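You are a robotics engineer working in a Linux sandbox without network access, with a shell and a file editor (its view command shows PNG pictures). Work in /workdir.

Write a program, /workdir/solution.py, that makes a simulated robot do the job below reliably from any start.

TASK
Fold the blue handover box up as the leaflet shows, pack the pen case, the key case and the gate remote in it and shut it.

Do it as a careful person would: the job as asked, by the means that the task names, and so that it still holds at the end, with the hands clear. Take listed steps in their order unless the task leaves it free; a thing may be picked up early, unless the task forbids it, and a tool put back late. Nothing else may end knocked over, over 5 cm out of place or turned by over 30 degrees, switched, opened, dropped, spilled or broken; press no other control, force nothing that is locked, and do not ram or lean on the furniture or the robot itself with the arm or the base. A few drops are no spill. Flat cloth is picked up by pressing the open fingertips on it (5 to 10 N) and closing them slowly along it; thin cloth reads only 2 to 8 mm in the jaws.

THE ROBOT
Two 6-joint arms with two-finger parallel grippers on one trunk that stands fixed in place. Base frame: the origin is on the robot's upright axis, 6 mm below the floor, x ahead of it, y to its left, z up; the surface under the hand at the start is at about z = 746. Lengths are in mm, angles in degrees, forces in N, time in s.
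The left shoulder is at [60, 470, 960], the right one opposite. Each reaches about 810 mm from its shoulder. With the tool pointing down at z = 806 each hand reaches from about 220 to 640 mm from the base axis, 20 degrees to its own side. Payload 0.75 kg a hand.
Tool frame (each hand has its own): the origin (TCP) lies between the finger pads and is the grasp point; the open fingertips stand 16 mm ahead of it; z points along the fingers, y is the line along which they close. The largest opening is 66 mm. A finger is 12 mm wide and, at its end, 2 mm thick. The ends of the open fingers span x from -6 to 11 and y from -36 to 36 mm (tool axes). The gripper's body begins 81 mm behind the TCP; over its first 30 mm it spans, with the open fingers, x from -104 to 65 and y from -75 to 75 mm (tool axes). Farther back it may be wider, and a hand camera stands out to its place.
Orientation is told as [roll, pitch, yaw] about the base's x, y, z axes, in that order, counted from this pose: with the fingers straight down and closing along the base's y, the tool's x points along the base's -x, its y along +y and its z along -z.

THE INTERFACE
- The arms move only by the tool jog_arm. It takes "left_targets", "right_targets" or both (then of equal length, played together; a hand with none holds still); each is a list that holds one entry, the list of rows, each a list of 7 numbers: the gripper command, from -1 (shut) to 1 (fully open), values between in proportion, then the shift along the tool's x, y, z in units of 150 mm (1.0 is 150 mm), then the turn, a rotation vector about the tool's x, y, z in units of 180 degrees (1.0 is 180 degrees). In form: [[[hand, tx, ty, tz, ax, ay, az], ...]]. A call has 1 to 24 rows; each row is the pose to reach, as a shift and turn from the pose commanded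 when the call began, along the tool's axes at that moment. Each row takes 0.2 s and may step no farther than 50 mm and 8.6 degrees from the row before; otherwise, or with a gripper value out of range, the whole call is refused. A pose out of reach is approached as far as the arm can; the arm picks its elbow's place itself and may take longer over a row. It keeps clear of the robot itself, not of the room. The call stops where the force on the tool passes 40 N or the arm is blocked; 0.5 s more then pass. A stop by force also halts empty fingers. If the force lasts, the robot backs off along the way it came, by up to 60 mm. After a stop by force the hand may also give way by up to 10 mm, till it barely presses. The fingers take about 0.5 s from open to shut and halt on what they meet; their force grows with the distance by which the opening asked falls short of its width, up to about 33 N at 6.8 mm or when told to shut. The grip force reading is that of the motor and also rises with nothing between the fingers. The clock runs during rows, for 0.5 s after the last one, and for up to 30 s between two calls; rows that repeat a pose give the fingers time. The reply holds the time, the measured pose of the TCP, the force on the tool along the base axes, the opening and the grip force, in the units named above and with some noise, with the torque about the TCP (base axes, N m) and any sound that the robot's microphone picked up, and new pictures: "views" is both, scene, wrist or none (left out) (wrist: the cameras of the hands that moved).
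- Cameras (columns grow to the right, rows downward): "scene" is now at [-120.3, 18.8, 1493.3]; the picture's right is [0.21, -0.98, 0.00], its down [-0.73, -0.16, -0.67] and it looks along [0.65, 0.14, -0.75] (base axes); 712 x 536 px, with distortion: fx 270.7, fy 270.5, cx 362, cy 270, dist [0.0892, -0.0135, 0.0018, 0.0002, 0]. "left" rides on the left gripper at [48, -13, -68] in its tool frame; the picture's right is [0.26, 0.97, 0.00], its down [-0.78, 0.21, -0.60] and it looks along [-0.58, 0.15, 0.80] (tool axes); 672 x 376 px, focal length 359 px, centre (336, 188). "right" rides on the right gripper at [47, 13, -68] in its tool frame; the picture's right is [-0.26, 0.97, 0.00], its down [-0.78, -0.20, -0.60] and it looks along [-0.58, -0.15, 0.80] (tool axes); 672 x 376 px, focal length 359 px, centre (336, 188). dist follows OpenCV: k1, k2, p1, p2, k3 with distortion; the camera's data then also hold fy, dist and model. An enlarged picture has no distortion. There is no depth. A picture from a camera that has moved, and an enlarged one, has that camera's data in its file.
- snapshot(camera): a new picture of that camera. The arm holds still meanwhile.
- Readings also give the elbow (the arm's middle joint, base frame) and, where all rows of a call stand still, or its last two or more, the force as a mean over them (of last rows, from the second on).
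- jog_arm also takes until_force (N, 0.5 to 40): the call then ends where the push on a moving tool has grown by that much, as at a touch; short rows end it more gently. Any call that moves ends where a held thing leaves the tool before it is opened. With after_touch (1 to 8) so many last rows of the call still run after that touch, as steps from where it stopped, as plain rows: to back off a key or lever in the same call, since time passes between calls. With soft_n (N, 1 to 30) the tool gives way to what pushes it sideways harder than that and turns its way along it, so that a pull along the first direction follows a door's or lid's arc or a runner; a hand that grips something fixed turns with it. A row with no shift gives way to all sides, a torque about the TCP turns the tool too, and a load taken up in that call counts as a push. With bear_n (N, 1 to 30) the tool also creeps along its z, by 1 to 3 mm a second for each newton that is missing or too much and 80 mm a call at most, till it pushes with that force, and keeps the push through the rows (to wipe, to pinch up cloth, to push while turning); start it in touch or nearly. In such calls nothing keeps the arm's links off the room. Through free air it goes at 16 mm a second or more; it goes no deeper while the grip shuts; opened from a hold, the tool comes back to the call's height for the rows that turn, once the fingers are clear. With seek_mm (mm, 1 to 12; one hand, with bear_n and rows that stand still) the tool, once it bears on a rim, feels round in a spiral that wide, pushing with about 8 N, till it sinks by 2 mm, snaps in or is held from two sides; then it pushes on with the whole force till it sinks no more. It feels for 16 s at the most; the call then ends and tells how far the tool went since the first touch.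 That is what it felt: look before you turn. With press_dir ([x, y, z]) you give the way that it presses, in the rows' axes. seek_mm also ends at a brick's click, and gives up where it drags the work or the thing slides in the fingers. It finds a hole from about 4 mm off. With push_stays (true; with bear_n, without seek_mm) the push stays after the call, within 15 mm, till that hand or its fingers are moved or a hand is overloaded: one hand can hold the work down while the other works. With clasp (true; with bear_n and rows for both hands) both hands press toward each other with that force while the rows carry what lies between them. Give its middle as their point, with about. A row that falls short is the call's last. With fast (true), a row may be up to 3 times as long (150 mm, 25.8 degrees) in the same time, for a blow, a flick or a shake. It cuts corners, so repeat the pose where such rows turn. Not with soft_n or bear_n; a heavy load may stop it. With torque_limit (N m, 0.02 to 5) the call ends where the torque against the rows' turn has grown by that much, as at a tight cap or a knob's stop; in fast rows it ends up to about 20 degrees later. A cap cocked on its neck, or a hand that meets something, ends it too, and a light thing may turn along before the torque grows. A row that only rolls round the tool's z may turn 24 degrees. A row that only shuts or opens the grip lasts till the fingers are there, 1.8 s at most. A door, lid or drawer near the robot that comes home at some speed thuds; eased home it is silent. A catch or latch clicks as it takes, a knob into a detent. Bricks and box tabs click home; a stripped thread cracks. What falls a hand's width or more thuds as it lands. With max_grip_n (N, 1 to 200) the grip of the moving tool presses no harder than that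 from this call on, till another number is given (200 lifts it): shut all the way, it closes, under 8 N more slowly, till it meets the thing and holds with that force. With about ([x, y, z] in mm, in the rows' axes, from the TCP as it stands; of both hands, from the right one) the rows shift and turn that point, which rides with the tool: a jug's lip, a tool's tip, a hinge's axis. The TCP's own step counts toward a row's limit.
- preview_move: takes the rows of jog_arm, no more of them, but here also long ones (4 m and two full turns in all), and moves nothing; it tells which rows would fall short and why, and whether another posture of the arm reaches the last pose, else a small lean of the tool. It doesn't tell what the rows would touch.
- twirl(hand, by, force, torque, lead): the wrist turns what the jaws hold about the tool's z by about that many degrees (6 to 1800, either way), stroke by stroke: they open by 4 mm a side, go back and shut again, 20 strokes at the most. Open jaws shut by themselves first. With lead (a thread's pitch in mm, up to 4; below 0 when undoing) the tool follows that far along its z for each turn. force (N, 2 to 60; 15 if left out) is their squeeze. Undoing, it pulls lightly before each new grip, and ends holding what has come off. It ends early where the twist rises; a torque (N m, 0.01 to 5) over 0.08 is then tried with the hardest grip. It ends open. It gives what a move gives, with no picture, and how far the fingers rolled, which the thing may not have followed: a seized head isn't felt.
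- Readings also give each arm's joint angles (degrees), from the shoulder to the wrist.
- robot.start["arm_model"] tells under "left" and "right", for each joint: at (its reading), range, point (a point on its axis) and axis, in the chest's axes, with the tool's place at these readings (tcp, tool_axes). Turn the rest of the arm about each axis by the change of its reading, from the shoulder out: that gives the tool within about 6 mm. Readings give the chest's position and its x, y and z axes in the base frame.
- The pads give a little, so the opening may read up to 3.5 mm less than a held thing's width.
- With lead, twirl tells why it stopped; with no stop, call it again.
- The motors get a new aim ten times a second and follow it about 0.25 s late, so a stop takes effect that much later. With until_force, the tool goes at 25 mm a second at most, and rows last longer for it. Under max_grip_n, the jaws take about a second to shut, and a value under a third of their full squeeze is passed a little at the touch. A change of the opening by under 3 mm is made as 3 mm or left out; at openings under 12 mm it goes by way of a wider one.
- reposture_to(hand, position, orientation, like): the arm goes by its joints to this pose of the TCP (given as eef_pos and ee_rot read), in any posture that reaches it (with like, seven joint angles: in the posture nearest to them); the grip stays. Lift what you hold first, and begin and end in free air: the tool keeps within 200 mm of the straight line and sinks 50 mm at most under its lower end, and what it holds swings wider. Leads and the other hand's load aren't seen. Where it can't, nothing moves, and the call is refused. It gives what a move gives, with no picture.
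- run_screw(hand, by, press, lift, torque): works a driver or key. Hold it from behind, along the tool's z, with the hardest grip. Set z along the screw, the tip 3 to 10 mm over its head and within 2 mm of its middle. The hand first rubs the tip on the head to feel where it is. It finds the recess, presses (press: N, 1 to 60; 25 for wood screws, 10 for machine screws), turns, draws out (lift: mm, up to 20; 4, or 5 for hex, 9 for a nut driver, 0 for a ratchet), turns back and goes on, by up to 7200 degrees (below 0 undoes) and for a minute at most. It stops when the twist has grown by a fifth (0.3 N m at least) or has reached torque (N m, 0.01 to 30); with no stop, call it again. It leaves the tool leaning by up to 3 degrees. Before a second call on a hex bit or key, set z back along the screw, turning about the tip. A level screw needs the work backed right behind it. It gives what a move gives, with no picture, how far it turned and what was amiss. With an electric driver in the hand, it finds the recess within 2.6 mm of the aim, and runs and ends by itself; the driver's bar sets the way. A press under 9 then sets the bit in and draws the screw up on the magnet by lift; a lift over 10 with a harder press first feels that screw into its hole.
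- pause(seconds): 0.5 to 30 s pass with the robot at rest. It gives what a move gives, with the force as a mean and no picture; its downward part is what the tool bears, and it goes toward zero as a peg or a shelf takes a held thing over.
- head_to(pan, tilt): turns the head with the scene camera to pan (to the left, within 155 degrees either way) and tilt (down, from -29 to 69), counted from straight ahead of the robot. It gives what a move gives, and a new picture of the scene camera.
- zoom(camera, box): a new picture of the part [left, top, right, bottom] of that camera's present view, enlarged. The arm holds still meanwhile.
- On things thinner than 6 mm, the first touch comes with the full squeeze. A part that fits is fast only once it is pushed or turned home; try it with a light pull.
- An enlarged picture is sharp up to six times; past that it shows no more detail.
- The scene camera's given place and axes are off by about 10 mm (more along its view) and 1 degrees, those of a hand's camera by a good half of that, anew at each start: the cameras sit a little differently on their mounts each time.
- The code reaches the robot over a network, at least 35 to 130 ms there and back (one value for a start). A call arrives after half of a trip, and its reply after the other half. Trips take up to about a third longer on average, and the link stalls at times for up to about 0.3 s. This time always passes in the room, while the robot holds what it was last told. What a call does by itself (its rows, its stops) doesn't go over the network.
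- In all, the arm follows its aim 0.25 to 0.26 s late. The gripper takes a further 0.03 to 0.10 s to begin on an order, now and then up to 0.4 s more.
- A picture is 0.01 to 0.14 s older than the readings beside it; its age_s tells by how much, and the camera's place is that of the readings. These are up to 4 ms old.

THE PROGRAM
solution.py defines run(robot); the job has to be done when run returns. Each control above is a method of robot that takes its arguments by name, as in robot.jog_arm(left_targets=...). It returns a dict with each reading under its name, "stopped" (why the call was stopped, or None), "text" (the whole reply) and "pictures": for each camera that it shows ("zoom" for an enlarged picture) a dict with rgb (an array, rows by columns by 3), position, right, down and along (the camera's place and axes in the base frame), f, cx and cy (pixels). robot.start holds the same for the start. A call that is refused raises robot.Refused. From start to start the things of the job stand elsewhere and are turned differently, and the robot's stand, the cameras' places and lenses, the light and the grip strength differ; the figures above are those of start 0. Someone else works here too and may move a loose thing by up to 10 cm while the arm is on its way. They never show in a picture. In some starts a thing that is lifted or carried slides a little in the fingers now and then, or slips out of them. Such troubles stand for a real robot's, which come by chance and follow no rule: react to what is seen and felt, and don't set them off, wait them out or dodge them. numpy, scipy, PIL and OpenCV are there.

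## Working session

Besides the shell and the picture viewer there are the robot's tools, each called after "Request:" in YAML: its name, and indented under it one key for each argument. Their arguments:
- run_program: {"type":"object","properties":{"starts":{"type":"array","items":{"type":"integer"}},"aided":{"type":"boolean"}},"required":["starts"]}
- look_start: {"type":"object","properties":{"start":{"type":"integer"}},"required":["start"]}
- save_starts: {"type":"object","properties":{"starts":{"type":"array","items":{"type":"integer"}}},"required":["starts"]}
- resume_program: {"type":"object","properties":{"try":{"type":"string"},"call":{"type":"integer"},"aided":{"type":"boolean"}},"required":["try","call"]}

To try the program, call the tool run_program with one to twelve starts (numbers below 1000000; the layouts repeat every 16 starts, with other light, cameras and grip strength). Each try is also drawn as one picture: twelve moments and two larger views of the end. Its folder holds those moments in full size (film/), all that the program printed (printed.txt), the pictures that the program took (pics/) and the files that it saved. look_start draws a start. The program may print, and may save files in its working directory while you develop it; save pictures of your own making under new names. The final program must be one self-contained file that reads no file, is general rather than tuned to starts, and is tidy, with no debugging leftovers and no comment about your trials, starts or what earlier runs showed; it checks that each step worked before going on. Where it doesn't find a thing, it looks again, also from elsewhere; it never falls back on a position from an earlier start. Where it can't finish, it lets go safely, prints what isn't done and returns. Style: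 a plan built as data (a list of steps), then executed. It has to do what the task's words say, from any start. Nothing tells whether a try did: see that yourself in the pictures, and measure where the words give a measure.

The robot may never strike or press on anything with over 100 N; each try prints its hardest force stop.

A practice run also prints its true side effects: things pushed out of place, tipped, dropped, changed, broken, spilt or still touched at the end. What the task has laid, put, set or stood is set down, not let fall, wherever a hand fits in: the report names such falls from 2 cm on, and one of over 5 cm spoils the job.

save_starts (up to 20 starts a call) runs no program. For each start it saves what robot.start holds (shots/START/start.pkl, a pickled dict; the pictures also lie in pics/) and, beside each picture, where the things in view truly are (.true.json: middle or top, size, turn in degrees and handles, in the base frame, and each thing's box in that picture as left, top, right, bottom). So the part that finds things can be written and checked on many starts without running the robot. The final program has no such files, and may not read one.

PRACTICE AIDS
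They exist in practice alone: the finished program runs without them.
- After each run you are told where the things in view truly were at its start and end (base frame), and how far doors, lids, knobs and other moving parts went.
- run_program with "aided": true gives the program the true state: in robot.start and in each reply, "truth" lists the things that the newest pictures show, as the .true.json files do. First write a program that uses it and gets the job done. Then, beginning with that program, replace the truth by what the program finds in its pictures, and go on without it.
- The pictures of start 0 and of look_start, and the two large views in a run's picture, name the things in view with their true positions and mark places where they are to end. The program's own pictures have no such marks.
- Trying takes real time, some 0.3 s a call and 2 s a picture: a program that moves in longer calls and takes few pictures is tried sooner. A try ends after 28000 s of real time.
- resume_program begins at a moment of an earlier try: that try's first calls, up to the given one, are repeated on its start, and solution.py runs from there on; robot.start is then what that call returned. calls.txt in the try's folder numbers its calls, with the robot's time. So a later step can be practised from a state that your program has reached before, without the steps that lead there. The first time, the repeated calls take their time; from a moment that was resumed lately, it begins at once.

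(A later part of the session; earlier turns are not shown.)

```bash
cd /workdir && wc -l src/*.py dev/*.py
```

```text
  101 src/a_geom.py
  285 src/b_arm.py
  132 src/c_box.py
  143 src/d_vision.py
  121 src/e_cell.py
  138 src/f_fold.py
   97 dev/dbg.py
   14 dev/exp.py
   30 dev/exp_anchor.py
   27 dev/exp_couple.py
   29 dev/exp_lift.py
   20 dev/exp_roll.py
   55 dev/fingerfit.py
   66 dev/flatfit.py
   36 dev/kinfit.py
   50 dev/lib0.py
   19 dev/maps.py
   13 dev/mont.py
   11 dev/off.py
   16 dev/rect.py
   15 dev/servo.py
   20 dev/sub.py
 1438 total
```

```bash
cd /workdir && cat src/a_geom.py src/b_arm.py
```

```text
import itertools
import re

import cv2
import numpy as np
from scipy.optimize import least_squares
from scipy.spatial import ConvexHull
from scipy.spatial.transform import Rotation

# ---------------------------------------------------------------- poses

X, Y, Z = np.eye(3)
TOOL_DOWN = np.diag([-1.0, 1.0, -1.0])


def vec(*values):
    return np.array(values, float)


def norm(v):
    return float(np.linalg.norm(v))


def unit(v):
    v = np.asarray(v, float)
    return v / (np.linalg.norm(v, axis=-1, keepdims=True) + 1e-12)


def sin(degrees):
    return np.sin(np.radians(degrees))


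def cos(degrees):
    return np.cos(np.radians(degrees))


def wrap(degrees, period=360.0):
    return (degrees + period / 2) % period - period / 2


def heading(v):
    return float(np.degrees(np.arctan2(v[1], v[0])))


def spin(rotvec):
    """Rotation matrix of a rotation vector in degrees."""
    return cv2.Rodrigues(np.radians(np.asarray(rotvec, float)))[0]


def rotvec_of(R):
    return Rotation.from_matrix(R[:3, :3]).as_rotvec(degrees=True)


def pose(R=np.eye(3), p=(0, 0, 0)):
    T = np.eye(4)
    T[:3, :3], T[:3, 3] = R, p
    return T


def shift(p):
    return pose(p=p)


def inverse(T):
    return pose(T[:3, :3].T, -T[:3, :3].T @ T[:3, 3])


def apply(T, points):
    return np.asarray(points, float) @ T[:3, :3].T + T[:3, 3]


def about(point, axis, degrees):
    """Turn about the line through point along axis."""
    R = spin(np.asarray(axis, float) * degrees)
    return pose(R, point - R @ point)


def small_pose(v):
    """Pose from a shift in mm and a rotation vector in degrees."""
    return pose(spin(v[3:]), v[:3])


def pose_vector(T):
    return np.concatenate([T[:3, 3], rotvec_of(T)])


def blend(A, B, share):
    return A @ small_pose(pose_vector(inverse(A) @ B) * share)


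def tool_axes(along, closing):
    """Tool orientation with the fingers along one direction and the jaws closing along another."""
    z = unit(along)
    y = unit(closing - z * np.dot(closing, z))
    return np.stack([np.cross(y, z), y, z], axis=1)


def squared(axes):
    """The rotation matrix nearest to rounded axes."""
    u, _, v = np.linalg.svd(axes)
    return u @ v


# ---------------------------------------------------------------- arms

class Trouble(Exception):
    """A step did not work."""


OPEN = 66.0
TIP = vec(4.7, 0.0, 16.0)
JOINT_LOW = vec(-170, -100, 24, -170, 12, -170)
JOINT_HIGH = vec(170, 67, 170, 170, 122, 170)
# A joint rests short of its command by these weights of [weight, way, way * |load|], in degrees.
LAG_GUESS = np.array([[0, 0.15, 0], [-0.155, 0.25, 0.08], [-0.13, 0.15, 0.13],
                      [-0.3, 0.15, 0], [-0.3, 0.25, 0], [0, 0.2, 0]])
LAG_DOUBT = np.array([[0.01, 0.03, 0.01], [0.04, 0.1, 0.03], [0.05, 0.1, 0.04],
                      [0.2, 0.04, 0.05], [0.2, 0.04, 0.05], [0.01, 0.04, 0.01]])
# Degrees by which each joint gives under one newton metre.
GIVE = vec(0.95, 0.216, 0.22, 3.0, 0.7, 3.0)
# The robot stops at a force reading of 40 N, which includes the joints' friction.
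FORCE_CEILING = 32.0


def fingertip(finger, opening):
    """End of one finger's pad (finger is +1 or -1, or 0 for the middle) in the tool frame."""
    return TIP + Y * finger * opening / 2


def tool_at(point, R, finger=0, opening=0.0):
    """Tool pose with orientation R that puts a fingertip at point."""
    return pose(R, point - R @ fingertip(finger, opening))


def sections(*slices):
    """Corners of a solid that is given as slices of (z, x range, y range)."""
    return np.array([(x, y, z) for z, xs, ys in slices for x in xs for y in ys], float)


# A finger, with y counted from its pad; then the rail, the body and the cameras of a hand.
FINGER = sections((16, (-0.25, 9.73), (0.03, 1.72)), (-16, (-11.58, 16.12), (3.07, 15.6)),
                  (-46, (-23, 23), (6, 23)), (-72, (-23, 23), (8.5, 26)))
BODY = [sections((-72, (-22, 22), (-75, 75)), (-100, (-22, 22), (-75, 75))),
        sections((-90, (-40, 40), (-40, 40)), (-230, (-40, 40), (-40, 40))),
        sections((-100, (-106, -30), (-23, 23)), (-145, (-106, -30), (-23, 23))),
        sections((-64, (40, 69), (-26, 0)), (-92, (40, 69), (-26, 0)))]
FINGER_PLANES, BODY_PLANES = ConvexHull(FINGER).equations, [ConvexHull(part).equations for part in BODY]


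class Goal:
    """A tool pose and opening, and the force that one of the fingertips is to exert there."""

    def __init__(self, T, opening, force=(0, 0, 0), finger=0):
        self.T, self.opening = T, opening
        self.wrench = np.concatenate([force, np.cross(T[:3, :3] @ fingertip(finger, opening), force)])


class Arm:
    """One arm: its kinematics, the errors of its readings, and the lag of its soft joints."""

    def __init__(self, robot, side):
        self.robot, self.side = robot, side
        model = robot.start["arm_model"][side]
        points = np.array(model["point"]) + robot.start["chest position"]
        self.shoulder = points[1]
        upper = points[3] - points[1]
        self.upper = norm(upper)
        self.crook = heading(vec(upper[2], upper @ unit(np.cross(model["axis"][1], Z)))) - model["at"][1]
        self.fore = norm(points[5] - points[3])
        self.hand = norm(np.subtract(model["tcp"], model["point"][5]))
        self.offsets, self.base = np.zeros(6), np.zeros(3)
        self.reply = robot.start
        self.command = pose(squared(np.transpose(model["tool_axes"])), np.add(model["tcp"], robot.start["chest position"]))
        self.mount = inverse(self.command) @ camera_pose(robot.start["pictures"][side])
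        self.signs = np.sign((self.links(self.angles(self.command))[1] * np.delete(model["axis"], 2, axis=0)).sum(1))
        self.aim = self.joints()
        self.way, self.lead, self.trim, self.wrench = np.zeros((4, 6))
        self.grip, self.astray = OPEN, True
        self.lag = LAG_GUESS.copy()
        self.lag_cov = np.array([np.diag(d ** 2) for d in LAG_DOUBT])

    def links(self, q):
        """Points and axes of the joints, and the tool pose, as the motors reckon them."""
        turn = spin(Z * q[0])
        elbow = self.shoulder + turn @ spin(Y * (q[1] + self.crook)) @ Z * self.upper
        fore = turn @ spin(Y * (q[1] + q[2])) @ spin(Z * q[3])
        wrist = elbow + fore[:, 2] * self.fore
        R = fore @ spin(Y * q[4]) @ spin(Z * q[5])
        points = np.array([self.shoulder, self.shoulder, elbow, wrist, wrist, wrist])
        axes = np.array([Z, turn[:, 1], turn[:, 1], fore[:, 2], fore[:, 1], R[:, 2]])
        return points, axes, pose(R, wrist + R[:, 2] * self.hand)

    def angles(self, T):
        """Inverse of links."""
        reach = T[:3, 3] - T[:3, 2] * self.hand - self.shoulder
        bend = (reach @ reach - self.upper ** 2 - self.fore ** 2) / (2 * self.upper * self.fore)
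        bend = np.degrees(np.arccos(np.clip(bend, -1, 1)))
        lean = (heading(vec(reach[2], norm(reach[:2])))
                - heading(vec(self.upper + self.fore * cos(bend), self.fore * sin(bend))))
        W = (spin(Z * heading(reach)) @ spin(Y * (lean + bend))).T @ T[:3, :3]
        return vec(heading(reach), lean - self.crook, bend + self.crook, heading(W[:, 2]),
                   heading(vec(W[2, 2], norm(W[:2, 2]))), heading(vec(-W[2, 0], W[2, 1])))

    def load(self, q):
        """Rough torque of the arm's own weight on each joint, in N m."""
        points, axes, T = self.links(q)
        weights = [(1, 7.8, 0.3 * points[1] + 0.7 * points[2]), (2, 7.2, 0.38 * points[2] + 0.62 * points[3]),
                   (5, 7.2, apply(T, (-8, 0, -108)))]
        torque = np.zeros(6)
        for last, newtons, centre in weights:
            torque[:last + 1] += (np.cross(centre - points, -Z * newtons) * axes).sum(1)[:last + 1] / 1000
        return torque

    def joints(self):
        """The joint readings, made finer by the reading of the tool's place."""
        q = self.signs * np.delete(self.reply[self.side + "_joint angles"], 2)
        points, axes, T = self.links(q)
        J = np.radians(np.cross(axes, T[:3, 3] - points))
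        return q + J @ np.linalg.solve(J.T @ J + 6 * np.eye(3), self.reply[self.side + "_eef_pos"] - T[:3, 3])

    def reposture(self, T):
        """Go to a pose by the joints; afterwards the commanded pose is known exactly."""
        turn = Rotation.from_matrix(T[:3, :3] @ TOOL_DOWN).as_euler("xyz", degrees=True)
        self.reply = self.robot.reposture_to(hand=self.side, position=T[:3, 3].tolist(), orientation=turn.tolist())
        self.command, self.aim = T, self.joints()
        self.way, self.trim, self.wrench = np.zeros((3, 6))
        self.lead, self.astray = self.angles(T) - self.aim, False

    def true_pose(self, q):
        return shift(self.base) @ self.links(q + self.offsets)[2]

    def solve(self, T):
        return self.angles(shift(-self.base) @ T) - self.offsets

    def margin(self, T):
        """Degrees by which the joints stay inside their range at this pose."""
        q = self.solve(T)
        return min((q - JOINT_LOW).min(), (JOINT_HIGH - q).min())

    def clearance(self, points, T, opening):
        """How far the hand stays from these points at this pose."""
        local = apply(inverse(T), points) * (1, np.sign(self.shoulder[1]), 1)
        beside = np.column_stack([local[:, 0], np.abs(local[:, 1]) - opening / 2, local[:, 2]])
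        return min((p @ planes[:, :3].T + planes[:, 3]).max(1).min(initial=99.0)
                   for p, planes in [(beside, FINGER_PLANES)] + [(local, planes) for planes in BODY_PLANES])

    @property
    def tool(self):
        return self.true_pose(self.joints())

    @property
    def target(self):
        return self.true_pose(self.aim)

    @property
    def opening(self):
        return self.reply[self.side + "_opening"]

    @property
    def force(self):
        return np.array(self.reply[self.side + "_contact_force"])

    def tip(self, finger=0):
        return apply(self.tool, fingertip(finger, self.opening))

    def lag_terms(self, q, effort=0.0):
        weight = self.load(q)
        return np.stack([weight, self.way, self.way * np.abs(weight - effort)], axis=1)

    def learn_lag(self):
        """Refine the lag model from where a move through free air came to rest."""
        q = self.joints()
        terms, lags = self.lag_terms(q), self.angles(self.command) - q
        for j in np.flatnonzero(np.abs(self.way) > 0.99):
            gain = self.lag_cov[j] @ terms[j] / (terms[j] @ self.lag_cov[j] @ terms[j] + 0.12 ** 2)
            self.lag[j] += gain * np.clip(lags[j] - self.lag[j] @ terms[j], -0.6, 0.6)
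            self.lag_cov[j] -= np.outer(gain, terms[j] @ self.lag_cov[j])

    def steps_along(self, goals, pace, turn):
        """Joint angles, opening and wrench, row by row, along straight lines through goals."""
        steps, T, grip, wrench = [], self.target, self.grip, self.wrench
        for goal in goals:
            if self.margin(goal.T) < -4:
                raise Trouble(f"the {self.side} arm cannot reach its next pose")
            move = pose_vector(inverse(T) @ goal.T)
            count = max(1, int(np.ceil(max(norm(move[:3]) / pace, norm(move[3:]) / turn))))
            for share in np.arange(1, count + 1) / count:
                steps.append((self.solve(blend(T, goal.T, share)), grip + (goal.opening - grip) * share,
                              wrench + (goal.wrench - wrench) * share))
            T, grip, wrench = goal.T, goal.opening, goal.wrench
        return steps

    def advance(self, step):
        """Move the commanded pose on by a row, ahead of the joints by their lag and give. Returns the lead still owed."""
        q, self.grip, self.wrench = step
        self.way, self.aim = np.clip(self.way + (q - self.aim) / 0.08, -1, 1), q
        points, axes, T = self.links(q)
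        levers = np.hstack([np.cross(axes, T[:3, 3] - points), axes]) / 1000
        effort = levers @ self.wrench
        lags = self.lag * self.lag_terms(q, effort)
        friction = lags[:, 1:].sum(1)
        felt = np.linalg.lstsq(levers, friction / GIVE, rcond=0.01)[0][:3]
        share = max([0.0] + [s for s in np.linspace(0, 1, 11) if norm(self.wrench[:3] + s * felt) < FORCE_CEILING])
        lead = lags[:, 0] + share * friction + GIVE * effort + self.trim
        self.lead = self.lead + (lead - self.lead) / max(1.0, np.abs(lead - self.lead).max() / 0.8)
        self.command = self.links(q + self.lead)[2]
        return np.abs(lead - self.lead).max()

    def recover(self):
        """After a stop, reckon the commanded pose from the force on the tool."""
        self.aim, self.astray = self.joints(), True
        self.way, self.trim, self.wrench = np.zeros((3, 6))
        points, axes, T = self.links(self.aim)
        effort = -np.cross(axes, T[:3, 3] - points) @ self.force / 1000 - axes @ self.reply[self.side + "_torque"]
        self.lead = (self.lag[:, 0] * self.load(self.aim) + GIVE * effort) * (1, 1, 1, 0, 0, 0)
        self.command = self.links(self.aim + self.lead)[2]

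    def play(self, steps, **options):
        """Run steps. Returns False if the robot stopped short; card that merely leaves the jaws does not count."""
        steps = list(steps)
        while steps:
            rows, sent, origin = [], [], inverse(self.command)
            length = 24 if len(steps) > 32 or len(steps) < 23 else len(steps) - 9
            while steps and len(rows) < length:
                sent.append(steps[0])
                if self.advance(steps[0]) < 0.01 or len(steps) > 1:
                    steps.pop(0)
                move = pose_vector(origin @ self.command)
                rows.append([float(np.clip(2 * self.grip / OPEN - 1, -1, 1)), *(move[:3] / 150).tolist(), *(move[3:] / 180).tolist()])
            self.reply = self.robot.jog_arm(**{self.side + "_targets": [rows]}, **options)
            servo_log(self, options)  #DEV
            if self.reply["stopped"] or "commanded pose" in self.reply["text"]:
                self.recover()
                slip = re.search(r"row (\d+).*left the tool", self.reply["text"])
                if not slip:
                    return False
                steps = sent[min(int(slip[1]), len(sent)) - 1:] + steps
        return True

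    def follow(self, goals, pace=8.0, turn=4.0, **options):
        return self.play(self.steps_along(goals, pace, turn), **options)

    def move(self, T, opening=None, pace=8.0, turn=4.0, **options):
        return self.follow([Goal(T, self.grip if opening is None else opening)], pace, turn, **options)

    def jaws(self, opening, rows=2, **options):
        return self.play([(self.aim, opening, self.wrench)] * rows, **options)

    def swing(self, goal, opening, height):
        """Go to goal through free air, with the fingertips at this height or more on the way."""
        def raised(T):
            T = shift(Z * max(0.0, height + 25 - T[2, 3])) @ T
            reach = T[:3, 3] - T[:3, 2] * self.hand - self.shoulder
            return shift(-unit(reach * (1, 1, 0)) * 1.1 * max(0.0, norm(reach) - self.upper - self.fore + 6)) @ T

        start, end = raised(self.target), raised(goal)
        self.trim, self.wrench = np.zeros((2, 6))
        if self.astray:
            self.move(start, pace=15)
            self.reposture(shift(Z * 15) @ self.command)
        steps = self.steps_along([Goal(start, self.grip)], 25, 6)
        q0, q1 = self.solve(start), self.solve(end)
        fine = [self.true_pose(q0 + (q1 - q0) * share) for share in np.linspace(0, 1, 21)]
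        moves = [pose_vector(inverse(a) @ b) for a, b in zip(fine, fine[1:])]
        count = 1 + int(20 * max(max(norm(m[:3]) / 36, norm(m[3:]) / 6.5) for m in moves))
        for share in np.arange(1, count + 1) / count:
            T = raised(self.true_pose(q0 + (q1 - q0) * share))
            steps.append((self.solve(T), self.grip + (opening - self.grip) * share, self.wrench))
        count = 2 + int((end[2, 3] - goal[2, 3]) / 16)
        steps += [(self.solve(blend(end, goal, sin(90 * share))), opening, self.wrench) for share in np.arange(1, count + 1) / count]
        if self.margin(goal) < -4 or not self.play(steps + steps[-1:]):
            raise Trouble(f"the {self.side} arm did not get to its next pose")
        self.learn_lag()

    def settle(self, within=1.5, tries=4):
        """Lean on the command till the tool is within so many millimetres of its target."""
        for _ in range(tries):
            miss = pose_vector(inverse(self.target) @ self.tool)
            print('   settle', self.side, miss) if VERBOSE else 0  #DEV
            if norm(miss[:3]) < within and norm(miss[3:]) < within / 2:
                return
            short = self.aim - self.joints()
            against = short * self.way < -0.08
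            self.way = np.where(against, np.sign(short) * 0.5, self.way)
            self.trim = self.trim + np.where(against, 0, np.clip(short, -2, 2))
            self.jaws(self.grip, rows=1)
```

```bash
cd /workdir && cat src/c_box.py src/f_fold.py
```

```text
# ---------------------------------------------------------------- the box
# Box frame: origin in the middle of the floor panel, y toward the lid, z up.

CARD = 3.0
SIDE_X, WALL_Y, EAR_Y, WING_X = 94.0, 79.0, 75.5, 89.7
SIDE_H, WALL_H, TOP_W, INNER_H, LID_L, WING_H, FLAP_H = 50.8, 51.5, 6.7, 48.6, 147.9, 42.8, 42.8


def mirrored(half):
    return half + [(-x, y) for x, y in reversed(half)]


def blank_panels():
    """name: (parent, a point on the crease, the crease's axis, outline), all on the flat blank."""
    panels = {
        "floor": (None, None, None, mirrored([(94, -79), (94, 79)])),
        "front": ("floor", (0, -79), -X, mirrored([(95.7, -130.5), (95.7, -79)])),
        "top": ("front", (0, -130.5), -X, mirrored([(90.8, -137.2), (91, -130.5)])),
        "inner": ("top", (0, -137.2), -X, mirrored([(33.8, -185.8), (36.2, -188.8), (67.3, -188.8),
                                                    (69.4, -185.8), (88.2, -185.8), (90.8, -137.2)])),
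        "back": ("floor", (0, 79), X, mirrored([(94.3, 79), (94.3, 130.5)])),
        "lid": ("back", (0, 130.5), X, mirrored([(90, 130.5), (90, 278.4)])),
        "flap": ("lid", (0, 278.4), X, mirrored([(84.9, 278.4), (73.2, 321.2)])),
    }
    for s in (-1, 1):
        def outline(*points):
            return [(s * x, y) for x, y in points][::s]

        panels["side", s] = ("floor", (s * SIDE_X, 0), -s * Y, outline((94, -75.7), (144.8, -75.7), (144.8, 75.7), (94, 75.7)))
        panels["front ear", s] = (("side", s), (0, -EAR_Y), -X,
                                  outline((97, -75.5), (97, -135.5), (133, -135.5), (142.9, -115.3), (142.9, -75.5)))
        panels["back ear", s] = (("side", s), (0, EAR_Y), X,
                                 outline((142.9, 75.5), (142.9, 114.2), (133, 134), (97, 134), (97, 75.5)))
        panels["wing", s] = ("lid", (s * WING_X, 0), -s * Y,
                             outline((90, 136.6), (98, 138.4), (106.2, 143.8), (114.5, 152.6), (122.9, 165.1),
                                     (132.5, 183.3), (132.5, 254.9), (90, 271.6)))
    return panels


PANELS = blank_panels()
NAMES = list(PANELS)
OUTLINES = [np.array(p[3], np.float32) for p in PANELS.values()]
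SLOTS = [np.array([(s * 33.5, -74.9), (s * 33.5, -70.3), (s * 70, -70.3), (s * 70, -74.9)][::s], np.float32) for s in (-1, 1)]


def panel_map():
    """Which panel lies at each half millimetre of the flat blank (-1 for none)."""
    chart = np.full((1200, 800), -1, np.int32)
    for index, outline in list(enumerate(OUTLINES)) + [(-1, slot) for slot in SLOTS]:
        cv2.fillPoly(chart, [np.round((outline + 200) * 2).astype(np.int32)], index)
    return chart


PANEL_MAP = panel_map()


def panel_at(points):
    cells = np.clip(np.round((points[..., :2] + 200) * 2), 0, (799, 1199)).astype(int)
    return PANEL_MAP[cells[..., 1], cells[..., 0]]


def cut_edges():
    """Samples along the cut edges of the blank: panel, place, and outward direction."""
    samples = []
    for index, outline in list(enumerate(OUTLINES)) + [(0, slot) for slot in SLOTS]:
        for a, b in zip(outline, np.roll(outline, -1, axis=0)):
            count = int(norm(b - a) / 3)
            out = unit(vec(b[1] - a[1], a[0] - b[0]))
            for share in (np.arange(count) + 0.5) / max(count, 1):
                point = a + (b - a) * share
                if panel_at(point + out) < 0:
                    samples.append((index, *point, 0, *out, 0))
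    samples = np.array(samples)
    return samples[:, 0].astype(int), samples[:, 1:4], samples[:, 4:]


EDGE_PANEL, EDGE_POINT, EDGE_OUT = cut_edges()


def face_points(outline):
    """Points all over a panel, its rim included."""
    rim = [np.linspace(a, b, 2 + int(norm(b - a) / 3)) for a, b in zip(outline, np.roll(outline, -1, axis=0))]
    grid = np.mgrid[-150:150:4, -190:324:4].reshape(2, -1).T.astype(float)
    inside = grid[[cv2.pointPolygonTest(outline, tuple(point), False) > 0 for point in grid]]
    return np.pad(np.vstack(rim + [inside]), ((0, 0), (0, 1)))


FACE_POINTS = [face_points(outline) for outline in OUTLINES]


def carried_by(name):
    """Indices of the panels that move with this panel's crease."""
    return [NAMES.index(name)] + [i for child in NAMES if PANELS[child][0] == name for i in carried_by(child)]


class Box:
    """Pose of the box and the angles of its creases."""

    def __init__(self, T, folds=None):
        self.T = T
        self.folds = dict(folds or dict.fromkeys(NAMES[1:], 0.0))

    def folded(self, changes):
        return Box(self.T, {**self.folds, **changes})

    def at(self, x, y, z):
        return apply(self.T, (x, y, z))

    def frames(self):
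        """For each panel, the pose that takes flat blank coordinates to the room."""
        frames = {"floor": self.T}
        for name in NAMES[1:]:
            parent, point, axis, _ = PANELS[name]
            frames[name] = frames[parent] @ about(vec(*point, 0), axis, self.folds[name])
        return frames

    def raised_points(self):
        """Points all over the card that stands up from the table."""
        points = np.vstack([apply(T, face) for T, face in zip(self.frames().values(), FACE_POINTS)])
        return points[points[:, 2] > self.T[2, 3] + 2.5]

    def cast(self, eye, rays):
        """First panel that each ray from eye meets (-1 for none), and how many ray lengths away."""
        panel, depth = np.full(len(rays), -1), np.full(len(rays), np.inf)
        for index, T in enumerate(self.frames().values()):
            origin, way = apply(inverse(T), eye), rays @ T[:3, :3]
            along = (np.sign(origin[2]) * CARD / 2 - origin[2]) / (way[:, 2] + 1e-9)
            hit = (along > 0) & (along < depth) & (panel_at(origin + way * along[:, None]) == index)
            panel[hit], depth[hit] = index, along[hit]
        return panel, depth


# ---------------------------------------------------------------- folding

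PRESS = 29.0


class Stance:
    """A way to hold the hand over a crease, with the jaws across it.

    The frame has x from the crease toward its parent panel, y along the crease and z up."""

    def __init__(self, frame, pitch=0.0, inner=1, twist=0.0):
        self.frame, self.pitch, self.inner, self.twist = frame, pitch, inner, twist

    def pose(self, x, z, roll, opening):
        """Tool pose with the inner fingertip at x, z and the hand rolled over toward the parent panel."""
        R = spin(Y * roll) @ spin(X * (self.pitch + self.twist * roll)) @ tool_axes(-Z, X * self.inner)
        low_corner = 5 * R[:, 0] * np.sign(np.round(R[2, 0], 2))
        return self.frame @ tool_at(vec(x, 0, z + 1.7 * max(0.0, sin(roll))) + low_corner, R, self.inner, opening)

    def path(self, *keys, drag=0.0):
        """Goals through keys of (x, z, roll, opening, press), close enough to follow in straight lines."""
        goals, way = [], self.frame[:3, :3] @ vec(drag, 0, -1)
        for a, b in zip(keys, keys[1:]):
            count = 1 + int(np.abs(np.subtract(b, a)).max() / 3.01)
            goals += [Goal(self.pose(*key[:4]), key[3], way * key[4], self.inner) for key in np.linspace(a, b, count + 1)[1:]]
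        return goals

    def tip(self, arm):
        return apply(inverse(self.frame), arm.tip(self.inner))

    def roll(self, arm):
        closing = self.frame[:3, :3].T @ arm.tool[:3, 1] * self.inner
        return heading(vec(closing[0], -closing[2]))


def crease_frame(box, name, along=0.0):
    """Frame on the inner face of the parent panel at this panel's crease."""
    parent, point, axis, _ = PANELS[name]
    return box.frames()[parent] @ pose(np.stack([np.cross(axis, Z), axis, Z], axis=1), vec(*point, CARD / 2) + np.abs(axis) * along)


def squeezing(goals, opening):
    """The same goals with the jaws told to close further than the card lets them."""
    for goal in goals:
        goal.opening = opening
    return goals


def straddle(cell, arm, stance, x, dip, wide, height=8):
    """Set the inner fingertip down on the parent panel, with the other finger beyond the panel's edge."""
    above = stance.pose(x, height, dip, wide)
    if norm(pose_vector(inverse(above) @ arm.target)) < 25 and not arm.astray:
        arm.move(above, wide)
    else:
        arm.swing(above, wide, cell.table + 90)
    arm.settle(1.5)
    arm.follow(stance.path((x, height, dip, wide, 0), (x, 4, dip, wide, 0), (x, 2, dip, wide, 0), (x, 0, dip, wide, 0), (x, 0, dip, wide, 18)))
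    stance.frame = stance.frame @ shift(Z * np.clip(stance.tip(arm)[2], -3, 3))
    note(cell, f'pressed {stance.roll(arm):.1f}', arm, stance.inner)  #DEV


def pinch_up(cell, arm, stance, span, flat, roll, turn, wait):
    """Press the parent panel with one finger, pinch the panel's edge with the other and roll it up."""
    x, dip = min(5.0, (OPEN - span) * 0.4), -115 / span * flat
    wide = min(OPEN, span + x + 8)
    straddle(cell, arm, stance, x, dip, wide)
    N=lambda t:note(cell, f'{t} {stance.roll(arm):.1f}', arm, stance.inner)  #DEV
    dip += np.clip(dip - stance.roll(arm), -1, 2)
    arm.follow(stance.path((x, 0, dip, wide, 18), (x, 0, dip, wide, PRESS))
               + squeezing(stance.path((x, 0, dip, wide, PRESS), (x, 0, dip, span + x, PRESS)), span - 3.5), max_grip_n=15)
    N('pinched')  #DEV
    arm.follow(squeezing(stance.path((x, 0, dip, arm.opening, PRESS), (x, 0, roll, arm.opening, PRESS - roll / 6), drag=0.12), arm.grip), turn=turn)
    arm.reply = arm.robot.pause(seconds=wait)
    N('held')  #DEV
    arm.follow(stance.path((x, 0, roll, arm.opening, 20), (x, 0, roll, arm.opening, 8), (x, 0, roll - 9, wide, 2), (x, 3, 0, wide, 0), (x, 8, 0, wide, 0)))


def crease_over(cell, arm, stance, x, start, wide, tight, roll=46):
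    """With the inner fingertip on the parent panel, close the jaws on the raised panel and bend it past upright."""
    straddle(cell, arm, stance, x, start, wide)
    arm.follow(stance.path((x, 0, start, wide, 15), (x, 0, start, tight, 15)), max_grip_n=200)
    note(cell, 'shut', arm, stance.inner)  #DEV
    arm.follow(stance.path((x, 0, start, tight, 15), (x, 0, roll, tight, 10)), turn=2.5)
    arm.reply = arm.robot.pause(seconds=9)
    note(cell, f'over {stance.roll(arm):.1f}', arm, stance.inner, 's')  #DEV
    arm.follow(stance.path((x, 0, roll, tight, 10), (x, 0, 0, tight + x, 3), (x, 0, -3, tight + x + 18, 0), (x + 4, 12, -3, tight + x + 22, 0)))
    arm.move(shift(Z * 60) @ arm.target, pace=12)


def roomiest(arm, choices, poses_of):
    """The choice whose poses leave the joints most room, and then lie nearest."""
    def merit(choice):
        poses = poses_of(choice)
        return min(20, *(arm.margin(T) for T in poses)) - 0.01 * np.abs(arm.solve(poses[0]) - arm.aim).sum()

    return max(choices, key=merit)


def sweep_ear(cell, arm, name):
    """Stand one finger on the floor, and close and turn the jaws so that the other one brings the ear to it."""
    rest, card = cell.box.folds[name], cell.box.raised_points()
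    hinge = vec(name[1] * SIDE_X, PANELS[name][1][1], CARD / 2)
    along, inward = -Y * np.sign(hinge[1]), -X * name[1]

    def stance(angle, end, radius, finger):
        closing, anchor = along * sin(angle) + inward * cos(angle), hinge + radius * (inward * sin(end) - along * cos(end))
        return Stance(cell.box.T @ pose(np.stack([closing, np.cross(Z, closing), Z], axis=1), anchor), inner=finger)

    def merit(plan):
        start, end, radius, finger = plan
        poses = [stance(angle, *plan[1:]).pose(0, 0, 4, OPEN) for angle in (start, end)]
        from_hinge = radius * cos(end - rest) + OPEN * sin(start - rest)
        return (min(end, rest + 95) + 12 * min(7, arm.clearance(card, poses[0], OPEN)) + 2 * min(15, *map(arm.margin, poses))
                - 3 * max(0, abs(from_hinge - 30) - 12) + 0.3 * radius - 0.01 * np.abs(arm.solve(poses[0]) - arm.aim).sum())

    start, *plan = max(itertools.product(rest + np.arange(0, 30, 7), range(70, 141, 10), (40, 45, 50), (1, -1)), key=merit)
    first = stance(start, *plan)
    print('ear plan', start, plan, arm.clearance(card, first.pose(0, 0, 4, OPEN), OPEN))  #DEV
    straddle(cell, arm, first, 0, 4, OPEN, height=62)
    hinge[2] = apply(inverse(cell.box.T), first.frame[:3, 3])[2]
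    sweep = [(stance(angle, *plan).pose(0, 0, 4, wide), wide) for angle, wide in np.linspace((start, OPEN), (plan[0], 3), 19)]
    arm.follow([Goal(T, wide, -Z * 18, first.inner) for T, wide in sweep], max_grip_n=200)
    arm.reply = arm.robot.pause(seconds=8)
    note(cell, 'swept', arm, first.inner)  #DEV
    arm.follow([Goal(T, wide, -Z * 8, first.inner) for T, wide in sweep[::-1][:15]], turn=6)
    arm.move(shift(Z * 65) @ arm.target, pace=12)


def stroke(cell, arm, stance, x, keys, wait=8):
    """With the inner fingertip pressed on the parent panel, go through keys of (roll, opening) and back."""
    straddle(cell, arm, stance, x, *keys[0], height=55)
    arm.follow(stance.path(*[(x, 0, *key, 18) for key in keys]), turn=2.5, max_grip_n=200)
    arm.reply = arm.robot.pause(seconds=wait)
    note(cell, f'over {stance.roll(arm):.1f}', arm, stance.inner)  #DEV
    arm.follow(stance.path(*[(x, 0, *key, 6) for key in keys[::-1]], (x, 3, *keys[0], 0)))
    arm.move(shift(Z * 65) @ arm.target, pace=12)
```

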